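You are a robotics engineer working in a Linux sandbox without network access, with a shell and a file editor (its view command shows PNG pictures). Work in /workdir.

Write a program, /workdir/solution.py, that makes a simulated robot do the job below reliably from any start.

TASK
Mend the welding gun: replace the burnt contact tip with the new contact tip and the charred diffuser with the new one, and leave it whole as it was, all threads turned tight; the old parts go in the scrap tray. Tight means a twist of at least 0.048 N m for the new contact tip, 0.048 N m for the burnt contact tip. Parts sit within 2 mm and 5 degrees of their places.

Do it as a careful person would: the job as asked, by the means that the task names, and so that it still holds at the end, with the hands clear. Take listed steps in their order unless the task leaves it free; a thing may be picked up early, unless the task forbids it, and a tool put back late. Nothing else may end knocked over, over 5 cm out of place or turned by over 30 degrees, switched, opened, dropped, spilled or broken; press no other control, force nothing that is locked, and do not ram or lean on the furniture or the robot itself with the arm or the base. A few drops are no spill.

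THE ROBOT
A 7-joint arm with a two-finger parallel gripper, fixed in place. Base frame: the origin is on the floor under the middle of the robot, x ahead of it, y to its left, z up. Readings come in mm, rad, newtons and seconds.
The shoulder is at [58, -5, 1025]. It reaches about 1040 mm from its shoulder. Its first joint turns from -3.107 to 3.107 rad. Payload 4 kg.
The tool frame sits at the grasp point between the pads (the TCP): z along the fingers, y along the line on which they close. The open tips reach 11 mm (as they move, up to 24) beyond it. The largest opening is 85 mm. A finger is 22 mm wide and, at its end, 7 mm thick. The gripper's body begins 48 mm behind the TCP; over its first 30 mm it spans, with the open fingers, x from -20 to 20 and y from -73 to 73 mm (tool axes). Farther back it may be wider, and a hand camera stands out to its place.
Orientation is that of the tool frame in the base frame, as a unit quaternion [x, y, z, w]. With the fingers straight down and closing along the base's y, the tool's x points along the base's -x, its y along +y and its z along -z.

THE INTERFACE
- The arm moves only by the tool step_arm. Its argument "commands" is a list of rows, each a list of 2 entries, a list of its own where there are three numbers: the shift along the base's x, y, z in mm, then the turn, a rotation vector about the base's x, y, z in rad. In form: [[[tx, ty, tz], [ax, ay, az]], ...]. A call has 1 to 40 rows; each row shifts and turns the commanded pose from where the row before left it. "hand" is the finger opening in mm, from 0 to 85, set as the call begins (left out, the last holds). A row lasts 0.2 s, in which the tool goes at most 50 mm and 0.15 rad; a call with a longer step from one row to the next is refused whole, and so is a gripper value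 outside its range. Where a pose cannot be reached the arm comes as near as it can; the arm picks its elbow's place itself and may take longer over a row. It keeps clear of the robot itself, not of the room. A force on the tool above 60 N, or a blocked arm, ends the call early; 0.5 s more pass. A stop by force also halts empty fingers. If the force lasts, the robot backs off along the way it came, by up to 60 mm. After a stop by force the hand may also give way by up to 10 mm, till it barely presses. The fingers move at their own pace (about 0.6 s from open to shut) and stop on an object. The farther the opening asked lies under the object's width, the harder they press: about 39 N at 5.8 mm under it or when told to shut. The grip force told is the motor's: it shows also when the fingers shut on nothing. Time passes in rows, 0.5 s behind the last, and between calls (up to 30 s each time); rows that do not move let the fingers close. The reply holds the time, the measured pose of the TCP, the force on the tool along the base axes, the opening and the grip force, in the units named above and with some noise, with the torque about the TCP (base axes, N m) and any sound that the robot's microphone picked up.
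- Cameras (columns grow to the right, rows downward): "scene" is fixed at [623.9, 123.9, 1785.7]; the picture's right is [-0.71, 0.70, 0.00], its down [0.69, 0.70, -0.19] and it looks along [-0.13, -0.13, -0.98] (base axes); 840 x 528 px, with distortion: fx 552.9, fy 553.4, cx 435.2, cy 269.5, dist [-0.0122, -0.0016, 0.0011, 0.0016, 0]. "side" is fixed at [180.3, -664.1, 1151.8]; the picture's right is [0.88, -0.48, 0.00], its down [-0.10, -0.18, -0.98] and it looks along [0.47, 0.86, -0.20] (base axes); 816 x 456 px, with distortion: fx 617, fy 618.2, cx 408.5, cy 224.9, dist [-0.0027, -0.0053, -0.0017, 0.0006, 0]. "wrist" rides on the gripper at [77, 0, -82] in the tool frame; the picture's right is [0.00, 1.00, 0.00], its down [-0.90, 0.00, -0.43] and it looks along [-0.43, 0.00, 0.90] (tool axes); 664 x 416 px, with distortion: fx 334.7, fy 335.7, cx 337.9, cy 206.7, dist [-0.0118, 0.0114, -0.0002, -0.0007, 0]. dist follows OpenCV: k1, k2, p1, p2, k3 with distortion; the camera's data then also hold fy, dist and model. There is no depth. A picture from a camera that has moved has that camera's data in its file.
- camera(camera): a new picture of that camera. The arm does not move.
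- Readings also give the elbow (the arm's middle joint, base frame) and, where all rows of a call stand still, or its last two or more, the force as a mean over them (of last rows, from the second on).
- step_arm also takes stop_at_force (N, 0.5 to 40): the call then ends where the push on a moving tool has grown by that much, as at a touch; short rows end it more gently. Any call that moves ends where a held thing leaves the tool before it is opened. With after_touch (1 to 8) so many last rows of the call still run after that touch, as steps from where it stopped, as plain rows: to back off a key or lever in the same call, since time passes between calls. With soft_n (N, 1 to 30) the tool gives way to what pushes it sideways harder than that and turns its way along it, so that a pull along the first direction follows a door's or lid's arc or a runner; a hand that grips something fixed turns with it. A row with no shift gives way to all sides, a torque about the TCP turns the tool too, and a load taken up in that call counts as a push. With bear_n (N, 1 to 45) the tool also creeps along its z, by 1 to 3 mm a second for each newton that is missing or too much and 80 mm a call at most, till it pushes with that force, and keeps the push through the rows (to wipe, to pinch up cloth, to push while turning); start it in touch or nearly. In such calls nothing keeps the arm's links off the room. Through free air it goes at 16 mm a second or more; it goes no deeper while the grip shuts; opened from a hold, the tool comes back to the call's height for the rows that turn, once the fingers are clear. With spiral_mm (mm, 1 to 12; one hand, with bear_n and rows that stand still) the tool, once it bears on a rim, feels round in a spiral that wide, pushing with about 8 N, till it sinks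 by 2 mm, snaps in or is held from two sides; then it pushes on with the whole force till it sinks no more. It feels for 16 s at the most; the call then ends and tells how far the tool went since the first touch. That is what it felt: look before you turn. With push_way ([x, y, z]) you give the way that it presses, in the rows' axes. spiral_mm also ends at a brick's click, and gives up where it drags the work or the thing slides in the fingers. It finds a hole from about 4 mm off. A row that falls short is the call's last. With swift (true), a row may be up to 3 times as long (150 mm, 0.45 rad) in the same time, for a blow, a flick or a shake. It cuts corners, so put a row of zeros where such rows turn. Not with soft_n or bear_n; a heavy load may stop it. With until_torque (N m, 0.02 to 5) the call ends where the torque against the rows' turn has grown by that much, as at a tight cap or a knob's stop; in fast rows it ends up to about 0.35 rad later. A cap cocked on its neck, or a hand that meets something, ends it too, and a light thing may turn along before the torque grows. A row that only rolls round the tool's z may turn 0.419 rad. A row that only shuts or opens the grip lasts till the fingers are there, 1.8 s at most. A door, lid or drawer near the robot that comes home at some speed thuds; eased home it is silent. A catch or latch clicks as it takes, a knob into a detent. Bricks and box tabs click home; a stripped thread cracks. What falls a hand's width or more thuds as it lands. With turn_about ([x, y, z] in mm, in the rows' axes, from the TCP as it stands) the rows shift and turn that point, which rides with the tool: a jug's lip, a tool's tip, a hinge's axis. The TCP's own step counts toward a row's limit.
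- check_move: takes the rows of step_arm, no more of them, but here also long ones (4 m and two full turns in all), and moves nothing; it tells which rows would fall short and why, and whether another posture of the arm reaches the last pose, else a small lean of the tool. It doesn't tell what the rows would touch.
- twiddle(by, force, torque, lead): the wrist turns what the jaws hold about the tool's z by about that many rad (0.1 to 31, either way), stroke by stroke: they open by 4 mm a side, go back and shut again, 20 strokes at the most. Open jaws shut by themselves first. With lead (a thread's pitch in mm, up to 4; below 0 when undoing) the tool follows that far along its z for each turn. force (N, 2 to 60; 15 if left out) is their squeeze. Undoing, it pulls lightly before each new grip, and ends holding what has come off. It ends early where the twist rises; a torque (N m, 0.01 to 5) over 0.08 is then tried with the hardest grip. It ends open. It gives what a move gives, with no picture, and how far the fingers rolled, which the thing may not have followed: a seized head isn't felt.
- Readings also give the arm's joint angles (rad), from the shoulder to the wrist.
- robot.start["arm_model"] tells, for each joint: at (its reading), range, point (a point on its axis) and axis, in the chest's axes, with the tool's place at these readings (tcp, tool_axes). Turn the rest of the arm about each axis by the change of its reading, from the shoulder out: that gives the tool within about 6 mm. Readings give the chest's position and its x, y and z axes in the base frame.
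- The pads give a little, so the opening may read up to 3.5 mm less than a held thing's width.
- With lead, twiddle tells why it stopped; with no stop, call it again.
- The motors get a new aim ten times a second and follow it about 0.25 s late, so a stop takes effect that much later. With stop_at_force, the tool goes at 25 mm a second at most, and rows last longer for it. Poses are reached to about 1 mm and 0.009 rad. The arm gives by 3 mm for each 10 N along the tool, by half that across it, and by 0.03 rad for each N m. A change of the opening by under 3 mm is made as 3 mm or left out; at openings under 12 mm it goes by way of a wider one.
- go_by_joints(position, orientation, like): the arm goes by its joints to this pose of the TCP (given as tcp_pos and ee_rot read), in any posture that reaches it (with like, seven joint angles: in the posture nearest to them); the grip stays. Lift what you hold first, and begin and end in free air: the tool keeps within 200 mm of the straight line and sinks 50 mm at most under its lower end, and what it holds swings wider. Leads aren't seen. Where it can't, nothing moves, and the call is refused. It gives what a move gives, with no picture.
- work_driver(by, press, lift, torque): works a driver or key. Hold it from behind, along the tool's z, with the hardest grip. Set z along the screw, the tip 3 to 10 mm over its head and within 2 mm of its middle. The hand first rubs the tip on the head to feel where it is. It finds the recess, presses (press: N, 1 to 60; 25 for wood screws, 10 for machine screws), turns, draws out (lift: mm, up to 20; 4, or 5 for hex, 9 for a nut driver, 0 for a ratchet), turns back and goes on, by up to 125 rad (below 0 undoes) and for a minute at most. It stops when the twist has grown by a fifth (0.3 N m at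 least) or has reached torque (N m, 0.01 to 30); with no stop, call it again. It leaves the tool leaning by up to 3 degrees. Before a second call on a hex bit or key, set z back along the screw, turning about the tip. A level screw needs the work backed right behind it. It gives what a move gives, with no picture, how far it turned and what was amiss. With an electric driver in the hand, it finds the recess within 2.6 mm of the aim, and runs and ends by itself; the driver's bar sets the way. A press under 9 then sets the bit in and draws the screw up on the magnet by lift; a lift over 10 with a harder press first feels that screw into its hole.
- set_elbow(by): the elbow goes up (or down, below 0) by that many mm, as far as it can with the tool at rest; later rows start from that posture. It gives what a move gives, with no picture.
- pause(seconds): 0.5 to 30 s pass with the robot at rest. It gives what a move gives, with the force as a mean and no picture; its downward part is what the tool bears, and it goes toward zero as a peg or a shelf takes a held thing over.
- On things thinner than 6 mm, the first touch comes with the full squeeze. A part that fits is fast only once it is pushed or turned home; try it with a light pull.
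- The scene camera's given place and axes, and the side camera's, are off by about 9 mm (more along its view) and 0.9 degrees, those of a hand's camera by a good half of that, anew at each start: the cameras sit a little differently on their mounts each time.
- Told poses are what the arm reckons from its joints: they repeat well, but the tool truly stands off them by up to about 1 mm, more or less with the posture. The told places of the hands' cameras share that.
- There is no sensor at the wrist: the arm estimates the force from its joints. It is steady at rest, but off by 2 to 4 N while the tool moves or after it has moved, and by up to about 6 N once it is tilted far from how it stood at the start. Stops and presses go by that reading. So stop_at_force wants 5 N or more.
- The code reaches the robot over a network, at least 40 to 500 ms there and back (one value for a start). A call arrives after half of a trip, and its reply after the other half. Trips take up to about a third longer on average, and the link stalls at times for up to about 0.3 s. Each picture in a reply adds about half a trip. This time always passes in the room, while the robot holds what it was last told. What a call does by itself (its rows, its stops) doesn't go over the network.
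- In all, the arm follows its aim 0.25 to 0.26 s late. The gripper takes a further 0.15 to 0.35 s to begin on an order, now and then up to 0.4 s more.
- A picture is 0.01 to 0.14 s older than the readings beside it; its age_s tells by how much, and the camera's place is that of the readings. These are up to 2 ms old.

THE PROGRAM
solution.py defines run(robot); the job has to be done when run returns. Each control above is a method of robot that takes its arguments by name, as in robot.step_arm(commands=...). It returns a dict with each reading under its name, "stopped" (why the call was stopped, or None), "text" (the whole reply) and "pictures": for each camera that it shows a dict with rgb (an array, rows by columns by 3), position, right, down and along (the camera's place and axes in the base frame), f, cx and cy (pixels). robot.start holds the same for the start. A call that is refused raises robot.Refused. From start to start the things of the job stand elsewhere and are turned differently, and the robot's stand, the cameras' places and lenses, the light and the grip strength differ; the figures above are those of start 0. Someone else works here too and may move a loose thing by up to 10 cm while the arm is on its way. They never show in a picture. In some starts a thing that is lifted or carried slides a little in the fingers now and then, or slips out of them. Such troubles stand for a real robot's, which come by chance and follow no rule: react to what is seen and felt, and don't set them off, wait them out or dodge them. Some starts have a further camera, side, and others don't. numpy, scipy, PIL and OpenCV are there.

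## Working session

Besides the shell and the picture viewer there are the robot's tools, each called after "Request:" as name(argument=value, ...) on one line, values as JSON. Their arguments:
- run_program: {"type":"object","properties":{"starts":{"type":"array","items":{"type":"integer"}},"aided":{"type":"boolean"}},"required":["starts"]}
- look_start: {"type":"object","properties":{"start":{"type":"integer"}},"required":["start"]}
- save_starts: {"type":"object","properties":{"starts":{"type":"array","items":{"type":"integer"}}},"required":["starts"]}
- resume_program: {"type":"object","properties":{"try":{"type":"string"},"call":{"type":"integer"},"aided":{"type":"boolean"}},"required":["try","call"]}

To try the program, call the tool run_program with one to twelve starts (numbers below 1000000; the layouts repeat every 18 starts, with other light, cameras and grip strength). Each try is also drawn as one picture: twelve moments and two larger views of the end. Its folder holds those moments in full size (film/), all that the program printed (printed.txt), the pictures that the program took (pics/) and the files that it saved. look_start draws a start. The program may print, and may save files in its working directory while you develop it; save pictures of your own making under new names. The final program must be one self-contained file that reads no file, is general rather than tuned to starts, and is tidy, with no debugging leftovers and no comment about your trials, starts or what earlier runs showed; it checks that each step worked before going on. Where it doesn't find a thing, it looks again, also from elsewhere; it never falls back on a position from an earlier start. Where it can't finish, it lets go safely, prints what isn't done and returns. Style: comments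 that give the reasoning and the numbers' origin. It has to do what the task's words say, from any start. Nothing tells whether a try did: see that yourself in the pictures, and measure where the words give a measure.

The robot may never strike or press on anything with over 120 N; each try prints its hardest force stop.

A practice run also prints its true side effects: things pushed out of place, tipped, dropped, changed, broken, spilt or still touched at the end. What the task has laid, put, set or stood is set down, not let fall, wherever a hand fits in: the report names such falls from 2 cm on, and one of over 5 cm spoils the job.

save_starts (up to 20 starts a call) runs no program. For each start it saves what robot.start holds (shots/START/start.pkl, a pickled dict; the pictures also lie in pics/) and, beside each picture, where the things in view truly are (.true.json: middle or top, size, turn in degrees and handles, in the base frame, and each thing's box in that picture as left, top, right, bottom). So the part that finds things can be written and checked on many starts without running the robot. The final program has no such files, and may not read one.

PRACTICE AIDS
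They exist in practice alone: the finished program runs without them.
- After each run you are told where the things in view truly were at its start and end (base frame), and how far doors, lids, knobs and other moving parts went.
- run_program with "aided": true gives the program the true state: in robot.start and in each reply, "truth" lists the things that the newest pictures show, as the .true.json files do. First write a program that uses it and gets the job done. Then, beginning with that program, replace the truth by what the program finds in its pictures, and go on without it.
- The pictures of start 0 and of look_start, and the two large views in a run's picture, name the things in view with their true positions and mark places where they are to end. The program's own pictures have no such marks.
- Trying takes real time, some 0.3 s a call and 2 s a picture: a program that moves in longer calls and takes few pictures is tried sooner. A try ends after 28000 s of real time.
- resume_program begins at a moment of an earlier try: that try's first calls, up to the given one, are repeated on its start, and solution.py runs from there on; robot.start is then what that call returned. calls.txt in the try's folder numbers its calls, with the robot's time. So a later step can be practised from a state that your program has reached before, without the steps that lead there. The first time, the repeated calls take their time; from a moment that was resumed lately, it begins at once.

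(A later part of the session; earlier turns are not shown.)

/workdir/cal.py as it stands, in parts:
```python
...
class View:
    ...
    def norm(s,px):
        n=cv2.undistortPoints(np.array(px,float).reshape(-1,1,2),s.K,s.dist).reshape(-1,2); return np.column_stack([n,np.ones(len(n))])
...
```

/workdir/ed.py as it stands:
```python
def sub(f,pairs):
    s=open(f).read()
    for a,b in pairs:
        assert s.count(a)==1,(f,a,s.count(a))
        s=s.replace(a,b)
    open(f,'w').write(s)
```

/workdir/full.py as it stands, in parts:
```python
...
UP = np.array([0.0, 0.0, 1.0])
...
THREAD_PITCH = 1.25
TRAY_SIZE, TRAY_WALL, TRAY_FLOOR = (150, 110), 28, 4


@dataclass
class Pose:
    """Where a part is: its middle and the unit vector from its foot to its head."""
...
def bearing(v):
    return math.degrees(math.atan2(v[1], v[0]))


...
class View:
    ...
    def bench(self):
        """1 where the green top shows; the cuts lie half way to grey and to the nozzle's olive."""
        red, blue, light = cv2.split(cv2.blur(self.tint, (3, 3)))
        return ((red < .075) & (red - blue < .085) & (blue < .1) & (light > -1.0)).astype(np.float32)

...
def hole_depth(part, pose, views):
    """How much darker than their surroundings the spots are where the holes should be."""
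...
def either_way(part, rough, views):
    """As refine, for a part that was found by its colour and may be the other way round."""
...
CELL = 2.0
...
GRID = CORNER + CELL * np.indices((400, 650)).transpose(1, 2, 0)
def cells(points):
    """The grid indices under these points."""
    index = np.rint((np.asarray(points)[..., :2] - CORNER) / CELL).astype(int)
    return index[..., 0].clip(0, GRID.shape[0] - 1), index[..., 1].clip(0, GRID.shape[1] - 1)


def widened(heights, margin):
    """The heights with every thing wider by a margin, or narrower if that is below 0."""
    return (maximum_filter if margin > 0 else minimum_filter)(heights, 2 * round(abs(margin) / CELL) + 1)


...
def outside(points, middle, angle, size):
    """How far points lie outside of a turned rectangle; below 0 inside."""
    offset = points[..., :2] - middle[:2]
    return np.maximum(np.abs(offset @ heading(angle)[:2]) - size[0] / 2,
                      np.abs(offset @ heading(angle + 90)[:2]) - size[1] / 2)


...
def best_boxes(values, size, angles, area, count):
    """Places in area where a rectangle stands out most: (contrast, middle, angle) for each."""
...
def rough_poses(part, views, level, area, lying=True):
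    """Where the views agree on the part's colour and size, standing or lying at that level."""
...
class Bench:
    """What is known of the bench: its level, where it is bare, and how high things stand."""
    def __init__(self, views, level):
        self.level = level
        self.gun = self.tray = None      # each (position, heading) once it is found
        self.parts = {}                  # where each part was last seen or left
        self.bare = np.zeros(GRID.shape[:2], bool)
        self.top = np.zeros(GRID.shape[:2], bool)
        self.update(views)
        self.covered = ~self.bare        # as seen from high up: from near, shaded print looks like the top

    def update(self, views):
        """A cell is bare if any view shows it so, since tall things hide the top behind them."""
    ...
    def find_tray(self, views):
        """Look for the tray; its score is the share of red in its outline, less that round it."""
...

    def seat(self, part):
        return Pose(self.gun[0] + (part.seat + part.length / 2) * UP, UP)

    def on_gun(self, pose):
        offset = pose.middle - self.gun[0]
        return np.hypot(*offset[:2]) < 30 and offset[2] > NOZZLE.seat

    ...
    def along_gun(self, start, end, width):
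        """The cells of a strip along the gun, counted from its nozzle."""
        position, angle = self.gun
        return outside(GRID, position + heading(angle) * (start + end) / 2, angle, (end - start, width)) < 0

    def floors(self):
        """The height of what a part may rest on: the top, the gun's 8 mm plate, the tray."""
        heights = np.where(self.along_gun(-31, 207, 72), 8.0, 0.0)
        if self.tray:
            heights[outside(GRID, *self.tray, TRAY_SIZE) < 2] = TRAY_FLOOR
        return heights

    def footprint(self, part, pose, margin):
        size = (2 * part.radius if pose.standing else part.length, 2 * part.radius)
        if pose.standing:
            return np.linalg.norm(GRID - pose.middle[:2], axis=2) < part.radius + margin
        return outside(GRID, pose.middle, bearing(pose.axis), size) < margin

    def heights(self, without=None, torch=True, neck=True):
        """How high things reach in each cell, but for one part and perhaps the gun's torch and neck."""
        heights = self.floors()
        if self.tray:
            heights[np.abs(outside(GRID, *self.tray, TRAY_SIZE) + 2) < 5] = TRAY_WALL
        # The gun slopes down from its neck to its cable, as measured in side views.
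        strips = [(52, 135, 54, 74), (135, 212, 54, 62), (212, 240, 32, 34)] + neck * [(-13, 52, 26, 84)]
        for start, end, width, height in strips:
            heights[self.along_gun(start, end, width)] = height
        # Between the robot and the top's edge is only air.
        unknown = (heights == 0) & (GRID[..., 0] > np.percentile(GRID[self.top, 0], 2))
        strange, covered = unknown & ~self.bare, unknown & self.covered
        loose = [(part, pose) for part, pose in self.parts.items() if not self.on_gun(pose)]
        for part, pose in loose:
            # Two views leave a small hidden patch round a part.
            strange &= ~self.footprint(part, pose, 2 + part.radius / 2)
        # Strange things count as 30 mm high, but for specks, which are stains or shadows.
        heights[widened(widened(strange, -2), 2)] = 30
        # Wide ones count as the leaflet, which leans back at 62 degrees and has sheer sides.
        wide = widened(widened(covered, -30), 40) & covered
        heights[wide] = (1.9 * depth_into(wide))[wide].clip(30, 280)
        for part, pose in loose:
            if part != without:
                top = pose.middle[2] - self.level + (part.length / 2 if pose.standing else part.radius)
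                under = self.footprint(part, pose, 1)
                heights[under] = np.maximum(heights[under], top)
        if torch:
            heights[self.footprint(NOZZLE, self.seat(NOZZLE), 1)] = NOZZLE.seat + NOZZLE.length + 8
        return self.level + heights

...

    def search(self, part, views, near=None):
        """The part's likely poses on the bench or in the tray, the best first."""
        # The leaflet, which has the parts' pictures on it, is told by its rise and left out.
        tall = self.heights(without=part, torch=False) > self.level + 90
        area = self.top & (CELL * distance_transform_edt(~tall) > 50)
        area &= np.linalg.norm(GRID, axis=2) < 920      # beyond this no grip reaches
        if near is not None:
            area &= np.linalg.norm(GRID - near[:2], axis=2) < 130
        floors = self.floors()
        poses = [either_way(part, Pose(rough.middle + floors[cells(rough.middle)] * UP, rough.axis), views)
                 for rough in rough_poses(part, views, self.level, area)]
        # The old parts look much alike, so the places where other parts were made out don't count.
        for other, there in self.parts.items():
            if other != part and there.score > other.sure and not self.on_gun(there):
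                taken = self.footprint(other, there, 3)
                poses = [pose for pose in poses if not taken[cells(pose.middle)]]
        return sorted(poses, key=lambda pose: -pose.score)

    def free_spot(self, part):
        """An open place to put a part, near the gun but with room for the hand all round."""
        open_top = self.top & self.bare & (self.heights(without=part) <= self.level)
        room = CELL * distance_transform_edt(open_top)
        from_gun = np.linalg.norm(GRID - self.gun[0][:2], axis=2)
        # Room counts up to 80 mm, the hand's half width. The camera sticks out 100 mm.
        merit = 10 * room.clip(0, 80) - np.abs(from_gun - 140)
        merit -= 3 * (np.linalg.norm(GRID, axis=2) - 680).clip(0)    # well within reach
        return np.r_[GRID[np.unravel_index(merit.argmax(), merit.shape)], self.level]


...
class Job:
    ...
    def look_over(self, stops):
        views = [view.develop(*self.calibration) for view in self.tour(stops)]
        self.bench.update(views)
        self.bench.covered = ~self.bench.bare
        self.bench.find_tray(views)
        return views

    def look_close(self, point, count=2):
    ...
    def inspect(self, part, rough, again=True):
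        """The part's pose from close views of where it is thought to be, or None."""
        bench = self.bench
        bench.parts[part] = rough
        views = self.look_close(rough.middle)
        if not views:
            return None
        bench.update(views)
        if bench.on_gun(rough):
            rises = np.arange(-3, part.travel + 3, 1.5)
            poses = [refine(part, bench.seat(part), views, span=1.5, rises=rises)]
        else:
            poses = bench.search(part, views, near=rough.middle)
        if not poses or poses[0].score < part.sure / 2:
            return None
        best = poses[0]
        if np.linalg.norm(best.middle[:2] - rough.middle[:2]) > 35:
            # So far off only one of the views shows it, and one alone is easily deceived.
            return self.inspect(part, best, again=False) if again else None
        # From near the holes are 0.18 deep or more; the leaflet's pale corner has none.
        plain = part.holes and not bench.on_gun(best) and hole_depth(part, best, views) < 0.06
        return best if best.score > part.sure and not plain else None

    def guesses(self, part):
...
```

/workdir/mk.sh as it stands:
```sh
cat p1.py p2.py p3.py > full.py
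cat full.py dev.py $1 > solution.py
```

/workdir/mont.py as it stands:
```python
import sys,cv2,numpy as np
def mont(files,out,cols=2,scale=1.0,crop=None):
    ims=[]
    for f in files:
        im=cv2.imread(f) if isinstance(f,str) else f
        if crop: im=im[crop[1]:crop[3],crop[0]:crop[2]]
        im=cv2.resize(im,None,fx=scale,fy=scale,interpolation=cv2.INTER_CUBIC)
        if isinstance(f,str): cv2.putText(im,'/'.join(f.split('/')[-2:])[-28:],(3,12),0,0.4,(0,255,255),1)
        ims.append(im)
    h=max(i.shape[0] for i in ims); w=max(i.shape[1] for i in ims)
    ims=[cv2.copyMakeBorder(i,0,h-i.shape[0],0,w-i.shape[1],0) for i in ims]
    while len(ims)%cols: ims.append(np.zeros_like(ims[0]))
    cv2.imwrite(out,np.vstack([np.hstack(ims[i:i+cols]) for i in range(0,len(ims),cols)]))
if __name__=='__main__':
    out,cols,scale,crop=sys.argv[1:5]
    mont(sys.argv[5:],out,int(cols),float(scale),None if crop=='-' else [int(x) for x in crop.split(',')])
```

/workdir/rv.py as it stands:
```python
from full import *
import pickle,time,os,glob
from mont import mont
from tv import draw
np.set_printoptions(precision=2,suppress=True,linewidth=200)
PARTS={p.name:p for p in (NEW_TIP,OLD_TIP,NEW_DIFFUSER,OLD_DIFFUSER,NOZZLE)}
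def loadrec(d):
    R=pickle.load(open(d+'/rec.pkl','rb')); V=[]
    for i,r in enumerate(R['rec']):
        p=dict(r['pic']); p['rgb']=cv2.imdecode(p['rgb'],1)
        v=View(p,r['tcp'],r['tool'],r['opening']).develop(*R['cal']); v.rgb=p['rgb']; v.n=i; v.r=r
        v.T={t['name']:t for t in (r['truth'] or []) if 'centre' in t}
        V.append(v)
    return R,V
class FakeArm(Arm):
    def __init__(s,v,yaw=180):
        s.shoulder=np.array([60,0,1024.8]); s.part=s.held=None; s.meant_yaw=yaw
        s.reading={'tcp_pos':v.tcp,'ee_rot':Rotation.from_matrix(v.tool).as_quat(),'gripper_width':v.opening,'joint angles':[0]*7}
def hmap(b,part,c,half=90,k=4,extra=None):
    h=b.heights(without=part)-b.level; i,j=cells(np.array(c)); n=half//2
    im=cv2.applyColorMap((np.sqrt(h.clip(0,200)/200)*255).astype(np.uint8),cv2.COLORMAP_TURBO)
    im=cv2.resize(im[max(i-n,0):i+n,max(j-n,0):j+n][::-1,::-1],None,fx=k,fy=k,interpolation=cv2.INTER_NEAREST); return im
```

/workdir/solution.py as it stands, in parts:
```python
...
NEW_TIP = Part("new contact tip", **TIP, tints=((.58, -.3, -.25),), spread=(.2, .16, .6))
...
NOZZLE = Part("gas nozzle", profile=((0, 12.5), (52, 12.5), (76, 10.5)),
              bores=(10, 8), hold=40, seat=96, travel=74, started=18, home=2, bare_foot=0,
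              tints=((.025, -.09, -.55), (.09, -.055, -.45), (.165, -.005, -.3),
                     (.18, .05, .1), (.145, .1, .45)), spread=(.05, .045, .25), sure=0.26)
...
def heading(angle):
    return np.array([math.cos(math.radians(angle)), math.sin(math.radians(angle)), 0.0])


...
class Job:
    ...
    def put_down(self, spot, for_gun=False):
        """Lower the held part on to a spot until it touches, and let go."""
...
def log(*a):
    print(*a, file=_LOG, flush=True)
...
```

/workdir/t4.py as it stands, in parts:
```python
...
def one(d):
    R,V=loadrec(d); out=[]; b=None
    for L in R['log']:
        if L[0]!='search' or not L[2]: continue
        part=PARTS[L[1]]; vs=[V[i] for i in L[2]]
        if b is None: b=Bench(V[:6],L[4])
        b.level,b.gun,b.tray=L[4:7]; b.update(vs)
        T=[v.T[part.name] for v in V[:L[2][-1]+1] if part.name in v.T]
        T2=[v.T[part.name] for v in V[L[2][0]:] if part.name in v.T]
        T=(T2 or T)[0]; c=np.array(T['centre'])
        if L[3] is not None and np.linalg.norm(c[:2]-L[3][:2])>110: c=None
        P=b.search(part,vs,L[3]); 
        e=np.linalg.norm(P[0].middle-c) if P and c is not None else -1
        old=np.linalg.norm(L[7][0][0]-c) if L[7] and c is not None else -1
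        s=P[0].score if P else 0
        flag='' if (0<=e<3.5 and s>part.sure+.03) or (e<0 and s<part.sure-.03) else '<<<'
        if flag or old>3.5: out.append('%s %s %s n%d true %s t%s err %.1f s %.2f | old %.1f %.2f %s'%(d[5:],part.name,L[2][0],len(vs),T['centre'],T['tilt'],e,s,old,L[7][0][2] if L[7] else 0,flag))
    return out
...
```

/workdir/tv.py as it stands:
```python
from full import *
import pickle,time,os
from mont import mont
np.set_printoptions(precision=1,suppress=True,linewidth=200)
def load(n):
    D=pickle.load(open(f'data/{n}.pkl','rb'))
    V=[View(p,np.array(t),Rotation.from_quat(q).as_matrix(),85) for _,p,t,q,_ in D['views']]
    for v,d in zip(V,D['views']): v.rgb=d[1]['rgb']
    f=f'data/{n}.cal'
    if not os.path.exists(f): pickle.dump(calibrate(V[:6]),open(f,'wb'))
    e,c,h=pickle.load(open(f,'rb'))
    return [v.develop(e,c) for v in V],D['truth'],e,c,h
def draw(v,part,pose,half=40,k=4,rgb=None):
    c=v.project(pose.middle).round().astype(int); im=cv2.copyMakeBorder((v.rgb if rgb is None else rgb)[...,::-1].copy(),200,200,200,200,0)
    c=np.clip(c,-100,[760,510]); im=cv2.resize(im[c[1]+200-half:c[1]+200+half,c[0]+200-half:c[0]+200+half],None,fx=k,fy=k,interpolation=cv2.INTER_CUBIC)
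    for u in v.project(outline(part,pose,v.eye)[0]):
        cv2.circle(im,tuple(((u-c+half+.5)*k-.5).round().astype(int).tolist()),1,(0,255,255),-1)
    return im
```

```bash
cd /workdir && python - <<'E'
from ed import sub
sub('p1.py',[('''TRAY_SIZE, TRAY_WALL, TRAY_FLOOR = (150, 110), 28, 4
''','''TRAY_SIZE, TRAY_WALL, TRAY_FLOOR = (150, 110), 28, 4
BLOCK_SIZE, BLOCK_HEIGHT = (99, 36), 14     # the wooden block that is bolted to the bench
''')])
sub('p2.py',[('''        self.gun = self.tray = None      # each (position, heading) once it is found
''','''        self.gun = self.tray = self.block = None      # each (position, heading) once it is found
'''),
('''    def seat(self, part):
''','''    def find_block(self):
        """A part that slips may land on the block. Its outline scores 0.8, those of other things 0.6."""
        found = best_boxes(np.float32(self.covered), BLOCK_SIZE, range(0, 180, 3), self.top, 1)
        self.block = next(((middle, angle) for score, middle, angle in found if score > 0.68), None)

    def seat(self, part):
'''),
('''        """The height of what a part may rest on: the top, the gun's 8 mm plate, the tray."""
        heights = np.where(self.along_gun(-31, 207, 72), 8.0, 0.0)
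''','''        """The height of what a part may rest on: the top, the gun's 8 mm plate, the block, the tray."""
        heights = np.where(self.along_gun(-31, 207, 72), 8.0, 0.0)
        if self.block:
            heights[outside(GRID, *self.block, BLOCK_SIZE) < 2] = BLOCK_HEIGHT
'''),
('''        heights = self.floors()
        if self.tray:
''','''        heights = self.floors()
        if self.block:
            heights[outside(GRID, *self.block, (12, 12)) < 0] += 5      # the head of its bolt
        if self.tray:
'''),
('''        floors = self.floors()
        poses = [either_way(part, Pose(rough.middle + floors[cells(rough.middle)] * UP, rough.axis), views)
                 for rough in rough_poses(part, views, self.level, area)]
''','''        # A rough place may be 10 mm off, so near a step both of its levels are tried.
        floors = self.floors()
        poses = [either_way(part, Pose(rough.middle + floor * UP, rough.axis), views)
                 for rough in rough_poses(part, views, self.level, area)
                 for floor in np.unique(floors[outside(GRID, rough.middle, 0, (20, 20)) < 0])]
''')])
sub('p3.py',[('''        bench.find_tray(views)
        self.bench, self.planner''','''        bench.find_tray(views)
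        bench.find_block()
        self.bench, self.planner''')])
E
sh mk.sh && python -c "import full" && awk 'length>108 {print FILENAME": "FNR": "length}' full.py
sed -i 's/if b is None: b=Bench(V\[:6\],L\[4\])/if b is None: b=Bench(V[:6],L[4]); b.find_block()/; s/Pool(2)/Pool(2,maxtasksperchild=1)/' t4.py; time python t4.py 031_start119 030_start30 030_start105 030_start100 028_start19 031_start111 027_
```

```text
031_start119 new contact tip 32 n6 true [659.0, -90.0, 760.0] t89 err 0.7 s 0.54 | old 16.4 0.45 
031_start119 new contact tip 38 n2 true [659.0, -90.0, 760.0] t89 err 0.4 s 0.38 | old 17.4 0.24 
031_start119 new contact tip 40 n7 true [659.0, -90.0, 760.0] t89 err 0.2 s 0.56 | old 7.8 0.47 
031_start119 new contact tip 47 n2 true [659.0, -90.0, 760.0] t89 err 7.3 s 0.25 | old 7.3 0.25 <<<
031_start119 new contact tip 49 n6 true [659.0, -90.0, 760.0] t89 err 0.7 s 0.55 | old 16.3 0.45 
031_start119 new contact tip 55 n2 true [659.0, -90.0, 760.0] t89 err 17.4 s 0.25 | old 17.4 0.25 <<<
031_start119 new contact tip 57 n7 true [659.0, -90.0, 760.0] t89 err 0.5 s 0.55 | old 8.3 0.47 
031_start119 new contact tip 64 n2 true [659.0, -90.0, 760.0] t89 err 4.4 s 0.23 | old 4.4 0.23 <<<
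030_start105 charred diffuser 49 n2 true [442.0, 259.0, 755.0] t0 err 2.1 s 0.21 | old 2.1 0.21 <<<
027_start36 burnt contact tip 12 n2 true [663.0, 102.0, 754.0] t90 err 0.7 s 0.32 | old 0.7 0.32 <<<
027_start36 new contact tip 34 n2 true [599.0, 33.0, 746.0] t90 err 0.5 s 0.25 | old 0.5 0.25 <<<
027_start36 burnt contact tip 52 n6 true [663.0, 102.0, 754.0] t90 err 144.0 s 0.31 | old 144.0 0.31 <<<
027_start36 burnt contact tip 58 n2 true [663.0, 102.0, 754.0] t90 err -1.0 s 0.29 | old -1.0 0.29 <<<
027_start38 burnt contact tip 15 n6 true [367.0, 47.0, 746.0] t90 err 0.6 s 0.32 | old 0.6 0.32 <<<
027_start38 new diffuser 42 n6 true [533.0, 95.0, 889.0] t28 err 155.8 s 0.31 | old 369.8 0.27 <<<
027_start38 new diffuser 56 n7 true [533.0, 95.0, 889.0] t28 err 624.7 s 0.25 | old 624.7 0.25 <<<
027_start38 new diffuser 63 n2 true [533.0, 95.0, 889.0] t28 err -1.0 s 0.28 | old -1.0 0.28 <<<
027_start38 new diffuser 67 n2 true [533.0, 95.0, 889.0] t28 err -1.0 s 0.36 | old -1.0 0.36 <<<
027_start43 charred diffuser 16 n2 true [385.0, 255.0, 893.0] t180 err -1.0 s 0.50 | old -1.0 0.50 <<<
027_start44 new diffuser 26 n2 true [412.0, 124.0, 781.0] t90 err -1.0 s 0.46 | old -1.0 0.46 <<<
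027_start44 new diffuser 28 n2 true [412.0, 124.0, 781.0] t90 err -1.0 s 0.53 | old -1.0 0.53 <<<
real	3m27.283s
user	6m10.680s
sys	0m20.577s
```

```bash
cd /workdir && python - <<'E'
from ed import sub
sub('p2.py',[('''        # A rough place may be 10 mm off, so near a step both of its levels are tried.
        floors = self.floors()
        poses = [either_way(part, Pose(rough.middle + floor * UP, rough.axis), views)
                 for rough in rough_poses(part, views, self.level, area)
                 for floor in np.unique(floors[outside(GRID, rough.middle, 0, (20, 20)) < 0])]
''','''        # Each level that a part may rest on is searched by itself, a little beyond its edge.
        floors = self.floors()
        poses = [either_way(part, rough, views) for floor in np.unique(floors[area]) for rough in
                 rough_poses(part, views, self.level + floor, area & widened(floors == floor, 4))]
''')])
E
sh mk.sh && python -c "import full" && awk 'length>108 {print FILENAME": "FNR": "length}' full.py
time python t4.py 031_start119 030_start30 030_start105 030_start100 028_start19 031_start111 027_
```

```text
031_start119 new contact tip 32 n6 true [659.0, -90.0, 760.0] t89 err 0.7 s 0.54 | old 16.4 0.45 
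031_start119 new contact tip 38 n2 true [659.0, -90.0, 760.0] t89 err 0.4 s 0.38 | old 17.4 0.24 
031_start119 new contact tip 40 n7 true [659.0, -90.0, 760.0] t89 err 0.2 s 0.56 | old 7.8 0.47 
031_start119 new contact tip 47 n2 true [659.0, -90.0, 760.0] t89 err 0.4 s 0.44 | old 7.3 0.25 
031_start119 new contact tip 49 n6 true [659.0, -90.0, 760.0] t89 err 0.7 s 0.55 | old 16.3 0.45 
031_start119 new contact tip 55 n2 true [659.0, -90.0, 760.0] t89 err 0.3 s 0.42 | old 17.4 0.25 
031_start119 new contact tip 57 n7 true [659.0, -90.0, 760.0] t89 err 0.5 s 0.56 | old 8.3 0.47 
031_start119 new contact tip 64 n2 true [659.0, -90.0, 760.0] t89 err 0.3 s 0.45 | old 4.4 0.23 
030_start105 charred diffuser 49 n2 true [442.0, 259.0, 755.0] t0 err 2.1 s 0.21 | old 2.1 0.21 <<<
027_start36 burnt contact tip 12 n2 true [663.0, 102.0, 754.0] t90 err 0.7 s 0.32 | old 0.7 0.32 <<<
027_start36 new contact tip 34 n2 true [599.0, 33.0, 746.0] t90 err 0.5 s 0.25 | old 0.5 0.25 <<<
027_start36 burnt contact tip 52 n6 true [663.0, 102.0, 754.0] t90 err 144.0 s 0.31 | old 144.0 0.31 <<<
027_start36 burnt contact tip 58 n2 true [663.0, 102.0, 754.0] t90 err -1.0 s 0.39 | old -1.0 0.29 <<<
027_start38 burnt contact tip 15 n6 true [367.0, 47.0, 746.0] t90 err 0.6 s 0.32 | old 0.6 0.32 <<<
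027_start38 new diffuser 42 n6 true [533.0, 95.0, 889.0] t28 err 155.8 s 0.31 | old 369.8 0.27 <<<
027_start38 new diffuser 56 n7 true [533.0, 95.0, 889.0] t28 err 624.7 s 0.25 | old 624.7 0.25 <<<
027_start38 new diffuser 63 n2 true [533.0, 95.0, 889.0] t28 err -1.0 s 0.28 | old -1.0 0.28 <<<
027_start38 new diffuser 67 n2 true [533.0, 95.0, 889.0] t28 err -1.0 s 0.36 | old -1.0 0.36 <<<
027_start43 charred diffuser 16 n2 true [385.0, 255.0, 893.0] t180 err -1.0 s 0.50 | old -1.0 0.50 <<<
027_start44 new diffuser 26 n2 true [412.0, 124.0, 781.0] t90 err -1.0 s 0.46 | old -1.0 0.46 <<<
027_start44 new diffuser 28 n2 true [412.0, 124.0, 781.0] t90 err -1.0 s 0.53 | old -1.0 0.53 <<<
real	7m57.668s
user	14m21.385s
sys	0m44.789s
```

```bash
cd /workdir && cat > t5.py <<'E'
"""False candidates in the recorded close searches, with the present code."""
from rv import *
import sys
from multiprocessing import Pool
def one(d):
    R,V=loadrec(d); out=[]; b=None
    for L in R['log']:
        if L[0]!='search' or not L[2]: continue
        part=PARTS[L[1]]; vs=[V[i] for i in L[2]]
        if b is None: b=Bench(V[:6],L[4]); b.find_block()
        b.level,b.gun,b.tray=L[4:7]; b.update(vs)
        if L[3] is None: continue
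        T={}
        for v in V[:L[2][-1]+1]: T.update(v.T)
        if part.name not in T: continue
        c=np.array(T[part.name]['centre']); P=b.search(part,vs,L[3])
        good=max([p.score for p in P if np.linalg.norm(p.middle-c)<4],default=0)
        near=[p for p in P if 4<=np.linalg.norm(p.middle-c)<25]
        far=[p for p in P if all(np.linalg.norm(p.middle-t['centre'])>=25 for n,t in T.items() if n in PARTS)]
        for tag,Q in (('near',near),('far',far)):
            if Q and (Q[0].score>part.sure-.05 if tag=='far' else Q[0].score>max(good-.05,.2)):
                p=Q[0]; fl=p.middle[2]-b.level-(part.length/2 if p.standing else part.radius)
                out.append('%s %s v%d %s %.2f (true %.2f) rel gun %s %s floor %.0f'%(d[5:],part.name,L[2][0],tag,p.score,good,(p.middle-b.gun[0]).round(),'S' if p.standing else 'L%.0f'%bearing(p.axis),fl))
    return out
if __name__=='__main__':
    ds=[d for pat in sys.argv[1:] for d in sorted(glob.glob('runs/%s*'%pat))]
    with Pool(2,maxtasksperchild=1) as P:
        for o in P.imap(one,ds):
            for l in o: print(l,flush=True)
E
time python t5.py 027_start36 028_ 030_start10
```

```text
027_start36 burnt contact tip v12 far 0.25 (true 0.32) rel gun [ 65. 106.  18.] S floor 0
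027_start36 new contact tip v34 near 0.22 (true 0.25) rel gun [-81. -63.  18.] S floor 0
027_start36 new contact tip v36 near 0.31 (true 0.34) rel gun [-81. -63.  18.] S floor 0
027_start36 burnt contact tip v58 far 0.29 (true 0.39) rel gun [ -5. 145.  26.] S floor 8
028_start18 burnt contact tip v14 far 0.37 (true 0.49) rel gun [  1. 188.  14.] L179 floor 8
028_start18 burnt contact tip v55 far 0.38 (true 0.51) rel gun [  7. 157.  14.] L-139 floor 8
028_start21 burnt contact tip v14 far 0.26 (true 0.43) rel gun [  3. 197.  14.] L153 floor 8
028_start25 gas nozzle v10 far 0.28 (true 0.40) rel gun [-251.   29.   12.] L-94 floor 0
028_start25 burnt contact tip v14 far 0.28 (true 0.49) rel gun [-15. 161.  14.] L93 floor 8
028_start25 gas nozzle v34 far 0.24 (true 0.37) rel gun [-254.  -99.   12.] L86 floor 0
028_start25 burnt contact tip v42 far 0.36 (true 0.50) rel gun [ -4. 196.  14.] L-155 floor 8
030_start102 burnt contact tip v14 far 0.34 (true 0.45) rel gun [-10. 188.  14.] L-27 floor 8
030_start102 burnt contact tip v42 far 0.27 (true 0.45) rel gun [-14. 194.  26.] S floor 8
030_start103 burnt contact tip v14 far 0.25 (true 0.52) rel gun [-249.  194.   18.] S floor 0
030_start103 burnt contact tip v42 far 0.34 (true 0.53) rel gun [-248.  222.    6.] L91 floor 0
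030_start104 new diffuser v20 far 0.38 (true 0.55) rel gun [ 114. -162.   10.] L-96 floor 0
030_start104 gas nozzle v34 far 0.27 (true 0.40) rel gun [-257.  -48.   12.] L-98 floor 0
030_start104 burnt contact tip v42 far 0.39 (true 0.51) rel gun [-13. 195.  26.] S floor 8
030_start106 burnt contact tip v14 far 0.26 (true 0.43) rel gun [  1. 286.   6.] L58 floor 0
030_start106 burnt contact tip v42 far 0.28 (true 0.45) rel gun [ -5. 260.   6.] L77 floor 0
030_start107 burnt contact tip v14 far 0.25 (true 0.49) rel gun [-15. 169.  14.] L86 floor 8
030_start107 burnt contact tip v44 far 0.25 (true 0.50) rel gun [ -8. 199.  18.] S floor 0
030_start108 burnt contact tip v14 far 0.35 (true 0.46) rel gun [  1. 189.  14.] L180 floor 8
030_start108 burnt contact tip v42 far 0.25 (true 0.50) rel gun [-13. 196.  26.] S floor 8
real	4m14.319s
user	7m38.128s
sys	0m23.370s
```

```bash
cd /workdir && python - <<'E'
from ed import sub
sub('p2.py',[('''        area = self.top & (CELL * distance_transform_edt(~tall) > 50)
''','''        area = CELL * distance_transform_edt(~tall) > 50
        # The top's dark edge and the straps on the gun's handle look too much like the old parts.
        area &= widened(self.top, -12) & ~self.along_gun(52, 240, 44)
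''')])
E
sh mk.sh && python -c "import full" && awk 'length>108 {print FILENAME": "FNR": "length}' full.py
time python t5.py 028_start18 028_start25 030_start10 031_start11
```

```text
028_start18 burnt contact tip v14 far 0.27 (true 0.49) rel gun [-25. 192.  26.] S floor 8
028_start18 burnt contact tip v55 far 0.34 (true 0.51) rel gun [ -5. 202.  14.] L-124 floor 8
028_start25 gas nozzle v10 far 0.28 (true 0.40) rel gun [-251.   29.   12.] L-94 floor 0
028_start25 burnt contact tip v14 far 0.27 (true 0.49) rel gun [ -2. 247.   6.] L-55 floor 0
028_start25 gas nozzle v34 far 0.22 (true 0.37) rel gun [-252.   -8.   12.] L-91 floor 0
028_start25 burnt contact tip v42 far 0.28 (true 0.50) rel gun [-17. 192.  26.] S floor 8
030_start102 burnt contact tip v14 far 0.33 (true 0.45) rel gun [-10. 187.  14.] L-24 floor 8
030_start102 burnt contact tip v42 far 0.27 (true 0.45) rel gun [-14. 194.  26.] S floor 8
030_start104 burnt contact tip v14 far 0.31 (true 0.50) rel gun [-13. 186.  14.] L-105 floor 8
030_start104 new diffuser v20 far 0.38 (true 0.55) rel gun [ 114. -162.   10.] L-96 floor 0
030_start104 burnt contact tip v42 far 0.39 (true 0.51) rel gun [-13. 195.  26.] S floor 8
030_start106 burnt contact tip v14 far 0.26 (true 0.43) rel gun [  1. 286.   6.] L58 floor 0
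030_start106 burnt contact tip v42 far 0.28 (true 0.45) rel gun [ -5. 260.   6.] L77 floor 0
030_start107 burnt contact tip v14 far 0.25 (true 0.49) rel gun [-15. 161.  14.] L95 floor 8
030_start107 burnt contact tip v44 far 0.26 (true 0.50) rel gun [-12. 181.  14.] L-108 floor 8
030_start108 burnt contact tip v14 far 0.26 (true 0.46) rel gun [-25. 192.  26.] S floor 8
031_start111 burnt contact tip v14 far 0.30 (true 0.43) rel gun [-14. 172.  14.] L89 floor 8
031_start111 burnt contact tip v47 far 0.27 (true 0.44) rel gun [-14. 167.  14.] L91 floor 8
031_start114 new diffuser v20 far 0.46 (true 0.55) rel gun [ 165. -161.   10.] L-99 floor 0
031_start114 burnt contact tip v42 far 0.28 (true 0.44) rel gun [-25. 192.  26.] S floor 8
031_start115 burnt contact tip v13 far 0.26 (true 0.42) rel gun [-24. 194.  26.] S floor 8
real	4m10.512s
user	7m38.763s
sys	0m28.111s
```

```bash
cd /workdir && python - <<'E'
from ed import sub
s=open('p2.py').read()
a=s.index('    def search(self, part, views, near=None):'); b=s.index('    def free_spot')
s=s[:a]+'''    def search(self, part, views, near=None):
        """The part's likely poses on the bench or on what stands there, the best first."""
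        # The old parts look much like each other, the top's dark edge and the straps on the gun.
        possible = widened(self.top, -12) & ~self.along_gun(52, 240, 54)
        for other, there in self.parts.items():
            if other != part and there.score > other.sure and not self.on_gun(there):
                possible &= ~self.footprint(other, there, 3)
        # The leaflet, which has the parts' pictures on it, is told by its rise and left out.
        tall = self.heights(without=part, torch=False) > self.level + 90
        area = possible & (CELL * distance_transform_edt(~tall) > 50)
        area &= np.linalg.norm(GRID, axis=2) < 920      # beyond this no grip reaches
        if near is not None:
            area &= np.linalg.norm(GRID - near[:2], axis=2) < 130
        # Each level that a part may rest on is searched by itself, a little beyond its edge.
        floors = self.floors()
        poses = [either_way(part, rough, views) for floor in np.unique(floors[area]) for rough in
                 rough_poses(part, views, self.level + floor, area & widened(floors == floor, 4))]
        return sorted((pose for pose in poses if possible[cells(pose.middle)]), key=lambda pose: -pose.score)

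'''+s[b:]
s=s.replace('along_gun(52, 240, 54)\n        for other','along_gun(52, 240, 52)\n        for other')
s=s.replace('''        return sorted((pose for pose in poses if possible[cells(pose.middle)]), key=lambda pose: -pose.score)
''','''        poses = [pose for pose in poses if possible[cells(pose.middle)]]
        return sorted(poses, key=lambda pose: -pose.score)
''')
open('p2.py','w').write(s)
sub('p3.py',[('''            poses = bench.search(part, views, near=rough.middle)
''','''            # From near a part's holes are 0.18 deep or more; the leaflet's pale corner has none.
            poses = [pose for pose in bench.search(part, views, near=rough.middle)
                     if not part.holes or hole_depth(part, pose, views) > 0.06]
'''),
('''        # From near the holes are 0.18 deep or more; the leaflet's pale corner has none.
        plain = part.holes and not bench.on_gun(best) and hole_depth(part, best, views) < 0.06
        return best if best.score > part.sure and not plain else None
''','''        return best if best.score > part.sure else None
''')])
E
sh mk.sh && python -c "import full" && awk 'length>108 {print FILENAME": "FNR": "length}' full.py
time python t5.py 028_start18 028_start25 030_start102 030_start104 031_start114 031_start119 027_start36
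```

```text
028_start18 burnt contact tip v14 far 0.27 (true 0.49) rel gun [-25. 192.  26.] S floor 8
028_start25 burnt contact tip v14 far 0.27 (true 0.49) rel gun [ -2. 247.   6.] L-55 floor 0
028_start25 burnt contact tip v42 far 0.27 (true 0.50) rel gun [ -6. 259.   6.] L79 floor 0
030_start104 new diffuser v20 far 0.38 (true 0.55) rel gun [ 114. -162.   10.] L-96 floor 0
031_start114 new diffuser v20 far 0.46 (true 0.55) rel gun [ 165. -161.   10.] L-99 floor 0
031_start114 burnt contact tip v42 far 0.28 (true 0.44) rel gun [-25. 192.  26.] S floor 8
027_start36 burnt contact tip v12 far 0.31 (true 0.32) rel gun [ 49. 117.  14.] L-176 floor 8
027_start36 new contact tip v34 near 0.22 (true 0.25) rel gun [-81. -63.  18.] S floor 0
027_start36 new contact tip v36 near 0.31 (true 0.34) rel gun [-81. -63.  18.] S floor 0
real	1m44.955s
user	2m51.332s
sys	0m9.861s
```

```bash
cd /workdir && python - <<'E'
from ed import sub
sub('p2.py',[('''        floors = self.floors()
        poses = [either_way(part, rough, views) for floor in np.unique(floors[area]) for rough in
                 rough_poses(part, views, self.level + floor, area & widened(floors == floor, 4))]
        poses = [pose for pose in poses if possible[cells(pose.middle)]]
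''','''        floors, poses = self.floors(), []
        for floor in np.unique(floors[area]):
            borne = possible & widened(floors == floor, 4)
            fits = [either_way(part, rough, views)
                    for rough in rough_poses(part, views, self.level + floor, area & borne)]
            poses += [pose for pose in fits if borne[cells(pose.middle)]]
''')])
E
sh mk.sh && python -c "import full" && cat xd.py
```

```text
# practice only: let parts fall out of the fingers on their way, to exercise the recovery
import random
_follow = Arm.follow; _go = Planner.go; ARMED = {}; RNG = random.Random(); P_DROP = 0.7; IN_GO = [False]
def _goo(s, *a, **k):
    IN_GO[0] = True
    try: return _go(s, *a, **k)
    finally: IN_GO[0] = False
Planner.go = _goo
def _drop(arm, way):
    if not ARMED:
        RNG.seed(int(SPY.start['pictures']['wrist']['rgb'].astype(int).sum()))
        for p in (NOZZLE, OLD_TIP, OLD_DIFFUSER, NEW_TIP, NEW_DIFFUSER): ARMED[p] = RNG.random() < P_DROP
    part = arm.part
    if part and IN_GO[0] and ARMED[part] and len(way) > 6 and (part is not NOZZLE or RNG.random() < .6):
        ARMED[part] = False
        k = RNG.randrange(3, len(way) - 1)
        _follow(arm, way[:k]); arm.part = arm.held = None
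        log('  DROPPED', part.name, arm.position)
        arm.call('step_arm', commands=[STILL] * 2 + arm.rows(way[k:k + 1]), hand=finger_gap(part) + 6)
        raise Slip
    _follow(arm, way)
Arm.follow = _drop
```

```bash
cd /workdir && cat > xb.py <<'E'

# practice only: leave parts on or by the block, to exercise the recovery
import random
RNG = random.Random(); DONE = set()
def _stray(name):
    f = getattr(Job, name)
    def g(job):
        part = job.arm.part
        if not DONE: RNG.seed(int(SPY.start['pictures']['wrist']['rgb'].astype(int).sum()))
        if part in DONE or part is NOZZLE: return f(job)
        DONE.add(part)
        m, a = job.bench.block; on = part is NEW_TIP or RNG.random() < .5
        spot = np.r_[m, job.bench.level] + (heading(a) * RNG.choice([-40, -36, 36, 40]) + 14 * UP if on else
                                            heading(a) * RNG.uniform(-40, 40) + heading(a + 90) * RNG.choice([-1, 1]) * (24 + part.radius))
        job.put_down(spot); log('  DROPPED', part.name, spot)
        raise Slip
    setattr(Job, name, g)
_stray('put_on'); _stray('put_in_tray')
E
sh mk.sh xb.py && python -c "import ast;ast.parse(open('solution.py').read())"
```

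```text
(no output)
```

Request:
run_program(starts=[119,127,128,130,132], aided=true)

```text
start 119: the program ran to its end; ended at 962 s after 395 calls; force stops 0; side effects: none; picture: runs/032_start119/film.png
truly, at the start (base frame, mm): new diffuser middle [753.0, -14.0, 751.0], turned -159.0 degrees; new contact tip middle [533.0, 94.0, 746.0], turned -5.0 degrees; gas nozzle middle [630.0, 50.0, 874.0], turned -90.0 degrees; burnt contact tip middle [630.0, 50.0, 892.0], turned -90.0 degrees; scrap tray top [483.0, 308.0, 744.0], turned -69.0 degrees
truly, at the end (base frame, mm): new diffuser middle [630.0, 50.0, 869.0], turned -134.0 degrees; new contact tip middle [630.0, 50.0, 892.0], turned -108.0 degrees; gas nozzle middle [630.0, 50.0, 874.0], turned -94.0 degrees; burnt contact tip middle [468.0, 329.0, 762.0], turned -107.0 degrees; charred diffuser middle [492.0, 279.0, 755.0], turned -120.0 degrees; scrap tray top [483.0, 308.0, 744.0], turned -69.0 degrees; scrap tray middle [483.0, 308.0, 754.0], turned -69.0 degrees
The gun is mended and the old parts are in the scrap tray.
cpu 73 elbow 1018 {'LOST': 3, 'left the tool': 1, '-> None': 1, 'take #': 10, 'snap': 1}

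start 127: the program ran to its end; ended at 966 s after 370 calls; force stops 0; side effects: none; picture: runs/032_start127/film.png
truly, at the start (base frame, mm): new diffuser middle [469.0, 187.0, 751.0], turned -17.0 degrees; new contact tip middle [563.0, -20.0, 746.0], turned 77.0 degrees; gas nozzle middle [630.0, 150.0, 874.0], turned -90.0 degrees; burnt contact tip middle [630.0, 150.0, 892.0], turned -90.0 degrees; scrap tray top [473.0, 341.0, 744.0], turned -82.0 degrees
truly, at the end (base frame, mm): new diffuser middle [630.0, 150.0, 869.0], turned -18.0 degrees; new contact tip middle [630.0, 150.0, 892.0], turned -50.0 degrees; gas nozzle middle [630.0, 150.0, 874.0], turned -92.0 degrees; burnt contact tip middle [469.0, 365.0, 762.0], turned -167.0 degrees; charred diffuser middle [473.0, 312.0, 755.0], turned -91.0 degrees; scrap tray top [473.0, 341.0, 744.0], turned -82.0 degrees; scrap tray middle [473.0, 341.0, 754.0], turned -82.0 degrees
The gun is mended and the old parts are in the scrap tray.
cpu 72 elbow 1051 {'LOST': 3, '-> None': 1, 'take #': 10, 'snap': 1}

start 128: the program ran to its end; ended at 1063 s after 385 calls; force stops 0; side effects: none; picture: runs/032_start128/film.png
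truly, at the start (base frame, mm): new diffuser middle [578.0, 32.0, 751.0], turned -156.0 degrees; new contact tip middle [424.0, 119.0, 746.0], turned -176.0 degrees; gas nozzle middle [530.0, 100.0, 874.0], turned -90.0 degrees; burnt contact tip middle [530.0, 100.0, 892.0], turned -90.0 degrees; scrap tray top [391.0, 339.0, 744.0], turned -80.0 degrees
truly, at the end (base frame, mm): new diffuser middle [530.0, 100.0, 869.0], turned -64.0 degrees; new contact tip middle [530.0, 100.0, 892.0], turned 23.0 degrees; gas nozzle middle [530.0, 100.0, 874.0], turned -89.0 degrees; burnt contact tip middle [385.0, 363.0, 762.0], turned 118.0 degrees; charred diffuser middle [396.0, 307.0, 755.0], turned -135.0 degrees; scrap tray top [391.0, 339.0, 744.0], turned -80.0 degrees; leaflet middle [798.0, 165.0, 873.0], turned -96.0 degrees; scrap tray middle [391.0, 339.0, 754.0], turned -80.0 degrees
The gun is mended and the old parts are in the scrap tray.
cpu 79 elbow 1003 {'LOST': 4, 'take #': 10, 'snap': 1}

start 130: the program ran to its end; ended at 988 s after 400 calls; force stops 0; side effects: none; picture: runs/032_start130/film.png
truly, at the start (base frame, mm): new diffuser middle [585.0, 191.0, 751.0], turned -30.0 degrees; new contact tip middle [722.0, 109.0, 746.0], turned -97.0 degrees; gas nozzle middle [680.0, 200.0, 874.0], turned -90.0 degrees; burnt contact tip middle [680.0, 200.0, 892.0], turned -90.0 degrees; scrap tray top [549.0, 457.0, 744.0], turned -70.0 degrees
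truly, at the end (base frame, mm): new diffuser middle [680.0, 200.0, 869.0], turned -92.0 degrees; new contact tip middle [680.0, 200.0, 892.0], turned -58.0 degrees; gas nozzle middle [680.0, 200.0, 874.0], turned -87.0 degrees; burnt contact tip middle [540.0, 478.0, 762.0], turned 164.0 degrees; charred diffuser middle [555.0, 428.0, 755.0], turned 180.0 degrees; scrap tray top [549.0, 457.0, 744.0], turned -70.0 degrees
The gun is mended and the old parts are in the scrap tray.
cpu 79 elbow 1036 {'LOST': 4, 'left the tool': 1, 'take #': 10, 'snap': 1, 'thud': 1}

start 132: the program ran to its end; ended at 966 s after 376 calls; force stops 0; side effects: none; picture: runs/032_start132/film.png
truly, at the start (base frame, mm): new diffuser middle [640.0, -186.0, 751.0], turned 20.0 degrees; new contact tip middle [678.0, -111.0, 746.0], turned -70.0 degrees; gas nozzle middle [580.0, 50.0, 874.0], turned -90.0 degrees; burnt contact tip middle [580.0, 50.0, 892.0], turned -90.0 degrees; scrap tray top [446.0, 172.0, 744.0], turned -70.0 degrees
truly, at the end (base frame, mm): new diffuser middle [580.0, 50.0, 869.0], turned 21.0 degrees; new contact tip middle [580.0, 50.0, 892.0], turned -117.0 degrees; gas nozzle middle [580.0, 50.0, 874.0], turned -88.0 degrees; burnt contact tip middle [436.0, 197.0, 762.0], turned 177.0 degrees; charred diffuser middle [454.0, 143.0, 755.0], turned -135.0 degrees; scrap tray top [446.0, 172.0, 744.0], turned -70.0 degrees; scrap tray middle [446.0, 172.0, 754.0], turned -70.0 degrees; leaflet middle [857.0, 76.0, 873.0], turned -97.0 degrees
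The gun is mended and the old parts are in the scrap tray.
cpu 76 elbow 1053 {'LOST': 1, '-> None': 3, 'take #': 10, 'snap': 1}
```

```bash
cd /workdir && cp full.py good_032.py; for s in 119 127 130 132; do echo == $s; grep -B3 -A1 -E 'left the tool|-> None' runs/032_start$s/log.txt | grep -v -E 'pause' | cut -c1-210; done; grep -h -A6 DROPPED runs/032_start1{19,28}/log.txt | grep -E 'DROPPED|inspect|grip' | cut -c1-170
```

```text
== 119
   #62 190s twiddle {'by': -31, 'force': 60, 'lead': -1.25} [629.4, 49.7, 915.9] F [0.2, -0.1, -0.5] w 18.9 fingers rolled: -12.741 | strokes: 5
   #63 261s twiddle {'by': -31, 'force': 60, 'lead': -1.25} [629.7, 49.4, 923.2] F [-0.7, 0.3, -0.8] w 12.0 fingers rolled: -12.566 | strokes: 5 | stopped: it has come off its thread and is still held
  grip burnt contact tip [629.7  49.4 923. ] yaw 370 pitch -0 w 12.0 f 42 [-0.1  0.  20.5] 0
  carry -> None [-0.3  0.8 -0.7  1.2  0.5  1.3  2.9]
withdraw #65 263s
--
take #186 453s new diffuser
   refine new diffuser [30] [753.2 -13.6 751.1] d [0.5 0.3 0. ] 0.51  err [0.2 0.4 0.1] tilt 0
  grip new diffuser [753.3 -13.4 767.3] yaw 225 pitch 0 w 19.1 f 42 [-0.2  0.  16.2] -0
   #196 474s step_arm {} [650.2, -180.6, 814.2] F [0.7, -0.1, -0.6] w 0.0 stopped in row 10: the held thing left the tool
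LOST #196 474s new diffuser
== 127
take #174 462s new diffuser
   refine new diffuser [30] [469.5 187.3 751.6] d [0.1 0.  0. ] 0.57  err [0.5 0.3 0.6] tilt 0
  grip new diffuser [469.6 187.1 767.8] yaw 240 pitch -0 w 19.6 f 40 [ 0.  -0.  16.2] 0
  carry -> None [ 0.3  0.7 -0.2  1.8  0.2  0.7  0.4]
withdraw #184 481s
== 130
take #255 591s new contact tip
   refine new contact tip [42] [769.4 161.8 746.1] d [-0. -0.  0.] 0.55  err [ 0.4 -0.2  0.1] tilt 90
  grip new contact tip [771.3 164.8 766.8] yaw 240 pitch -12 w 11.9 f 44 [-7.8 -0.  19.5] 102
   #269 613s step_arm {} [766.4, 154.7, 893.0] F [-1.6, -2.9, -1.6] w 0.0 heard: thud | stopped in row 5: the held thing left the tool
LOST #269 613s new contact tip
== 132
   #57 193s twiddle {'by': -31, 'force': 60, 'lead': -1.25} [579.6, 49.4, 914.9] F [1.5, 2.2, -0.9] w 18.5 fingers rolled: -12.915 | strokes: 5
   #58 264s twiddle {'by': -31, 'force': 60, 'lead': -1.25} [580.0, 49.1, 922.3] F [1.5, 0.8, -0.5] w 12.0 fingers rolled: -12.566 | strokes: 5 | stopped: it has come off its thread and is still held
  grip burnt contact tip [579.9  49.1 922.1] yaw 380 pitch 1 w 12.0 f 48 [ 0.2 -0.  20.4] 0
  carry -> None [-0.4  0.8 -0.9  1.4  0.6  1.3  2.9]
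withdraw #60 266s
--
remove #107 346s charred diffuser
take #107 346s charred diffuser
  grip charred diffuser [579.5  49.4 884.9] yaw 270 pitch -0 w 18.9 f 49 [ 0.1  0.  15.7] 0
  carry -> None [-0.2  0.7 -0.5  1.4  0.3  1.1  1.2]
withdraw #119 369s
--
take #236 570s new contact tip
   refine new contact tip [40] [ 677.9 -111.   746.2] d [-0.1  0.2  0. ] 0.52  err [-0.1 -0.   0.2] tilt 90
  grip new contact tip [ 677.4 -106.8  764.7] yaw 290 pitch 0 w 12.0 f 49 [-4.  -0.  18.5] 90
  carry -> None [-0.4  1.  -0.5  1.1  0.5  1.1  1.8]
withdraw #247 593s
  DROPPED charred diffuser [ 616.5 -179.9  740.1]
  inspect charred diffuser -> (array([ 617.1, -180.2,  751.1]), '0.48', ' err [ 0.1 -0.2  0.1] tilt 0')
  DROPPED new contact tip [ 650.  -182.   754.1]
  inspect new contact tip -> (array([ 650.4, -181.8,  760.1]), '0.40', ' err [-0.6  0.2  0.1] tilt 90')
  DROPPED burnt contact tip [582.  -88.5 740.5]
  inspect burnt contact tip -> (array([583.3, -87. , 758.5]), '0.39', ' err [-0.7  1.   0.5] tilt 0')
  DROPPED charred diffuser [552.  -50.  754.5]
  inspect charred diffuser -> (array([552. , -49. , 765.5]), '0.51', ' err [-0.   1.   0.5] tilt 0')
  DROPPED new diffuser [585.5 -99.3 740.5]
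  inspect new diffuser -> (array([585.6, -98.9, 751.5]), '0.54', ' err [0.6 1.1 0.5] tilt 0')
  DROPPED new contact tip [552.  -50.  754.5]
  inspect new contact tip -> (array([553.3, -47.1, 760.5]), '0.41', ' err [1.3 0.9 0.5] tilt 90')
```

```bash
cd /workdir && python - <<'E'
import pickle,glob,re
for d in sorted(glob.glob('runs/03[12]_*')):
    L=open(d+'/log.txt').read()
    m=re.findall(r"#(\d+) \d+s twiddle \{'by': 31.*?fingers rolled: ([\d.]+).*",L)
    if not m: continue
    last=int(m[-1][0]); R=pickle.load(open(d+'/rec.pkl','rb'))
    y=[(t['yaw'],t['centre'][2],t['tilt']) for r in R['rec'] if r['call']>last for t in r['truth'] if t['name']=='new contact tip' and 'centre' in t]
    print(d[5:],[x[1] for x in m],sorted(set(y)))
E
cp full.py solution.py && python -c "import solution" && grep -n -i -E 'start [0-9]|trial|run [0-9]|earlier|practice|debug|pickle|open\(|truth|print\(' solution.py; python - <<'E'
import ast,re
src=open('/workdir/solution.py').read(); t=ast.parse(src)
names=[n.name for n in ast.walk(t) if isinstance(n,(ast.FunctionDef,ast.ClassDef))]+[x.id for n in t.body if isinstance(n,ast.Assign) for x in ast.walk(n.targets[0]) if isinstance(x,ast.Name)]+[a.asname or a.name for n in t.body if isinstance(n,(ast.Import,ast.ImportFrom)) for a in n.names]
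print('unused:',[n for n in names if len(re.findall(r'\b%s\b'%n,src))<2], len(src.split('\n')))
E
```

```text
031_start110 ['16.057', '8.762', '0.035'] [(-86.0, 892.0, 0)]
031_start111 ['15.708', '9.442', '0.035'] [(121.0, 892.0, 0)]
031_start112 ['15.01', '10.472', '0.035'] [(-88.0, 892.0, 0)]
031_start113 ['15.184', '9.844', '0.035'] [(-90.0, 892.0, 0)]
031_start114 ['15.882', '8.762', '0.035'] [(-89.0, 892.0, 0)]
031_start115 ['16.057', '8.762', '0.035'] [(9.0, 892.0, 0)]
031_start116 ['15.882', '8.762', '0.035'] [(-72.0, 892.0, 0)]
031_start117 ['16.232', '8.762', '0.035'] [(29.0, 892.0, 0)]
031_start123 ['16.232', '8.762', '0.035'] [(164.0, 892.0, 0)]
031_start125 ['15.184', '9.826', '0.035'] [(-92.0, 892.0, 0)]
031_start126 ['15.359', '9.652', '0.035'] [(-89.0, 892.0, 0)]
032_start119 ['15.708', '9.442', '0.035'] [(-108.0, 892.0, 0)]
032_start127 ['15.359', '9.652', '0.035'] [(-50.0, 892.0, 0)]
032_start128 ['16.057', '8.762', '0.035'] [(23.0, 892.0, 0)]
032_start130 ['15.708', '8.762', '0.035'] [(-58.0, 892.0, 0)]
032_start132 ['15.882', '8.762', '0.035'] [(-117.0, 892.0, 0)]
302:    """The nearby minimum of cost and its value; steps are the first trial steps."""
654:    def footprint(self, part, pose, margin):
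677:            strange &= ~self.footprint(part, pose, 2 + part.radius / 2)
686:                under = self.footprint(part, pose, 1)
689:            heights[self.footprint(NOZZLE, self.seat(NOZZLE), 1)] = NOZZLE.seat + NOZZLE.length + 8
707:                possible &= ~self.footprint(other, there, 3)
873:        """Rows from the measured pose on, so that no error of an earlier move is kept."""
1733:            print(f"Stopped: {trouble}. Not done: " + "; ".join(name for name, _ in steps[number:]) + ".")
1736:        print("The gun is mended and the old parts are in the scrap tray.")
1740:        print(f"The hand could not be drawn back: {trouble}.")
unused: ['run'] 1741
```

```bash
cd /workdir && sed -i 's/steps are the first trial steps/steps are the first steps taken/' p1.py && sh mk.sh && cp full.py solution.py && cp full.py good_033.py && python -c "import solution" && md5sum solution.py
```

```text
6e264f8e8453aea727f7da1c7618b4cb  solution.py
```

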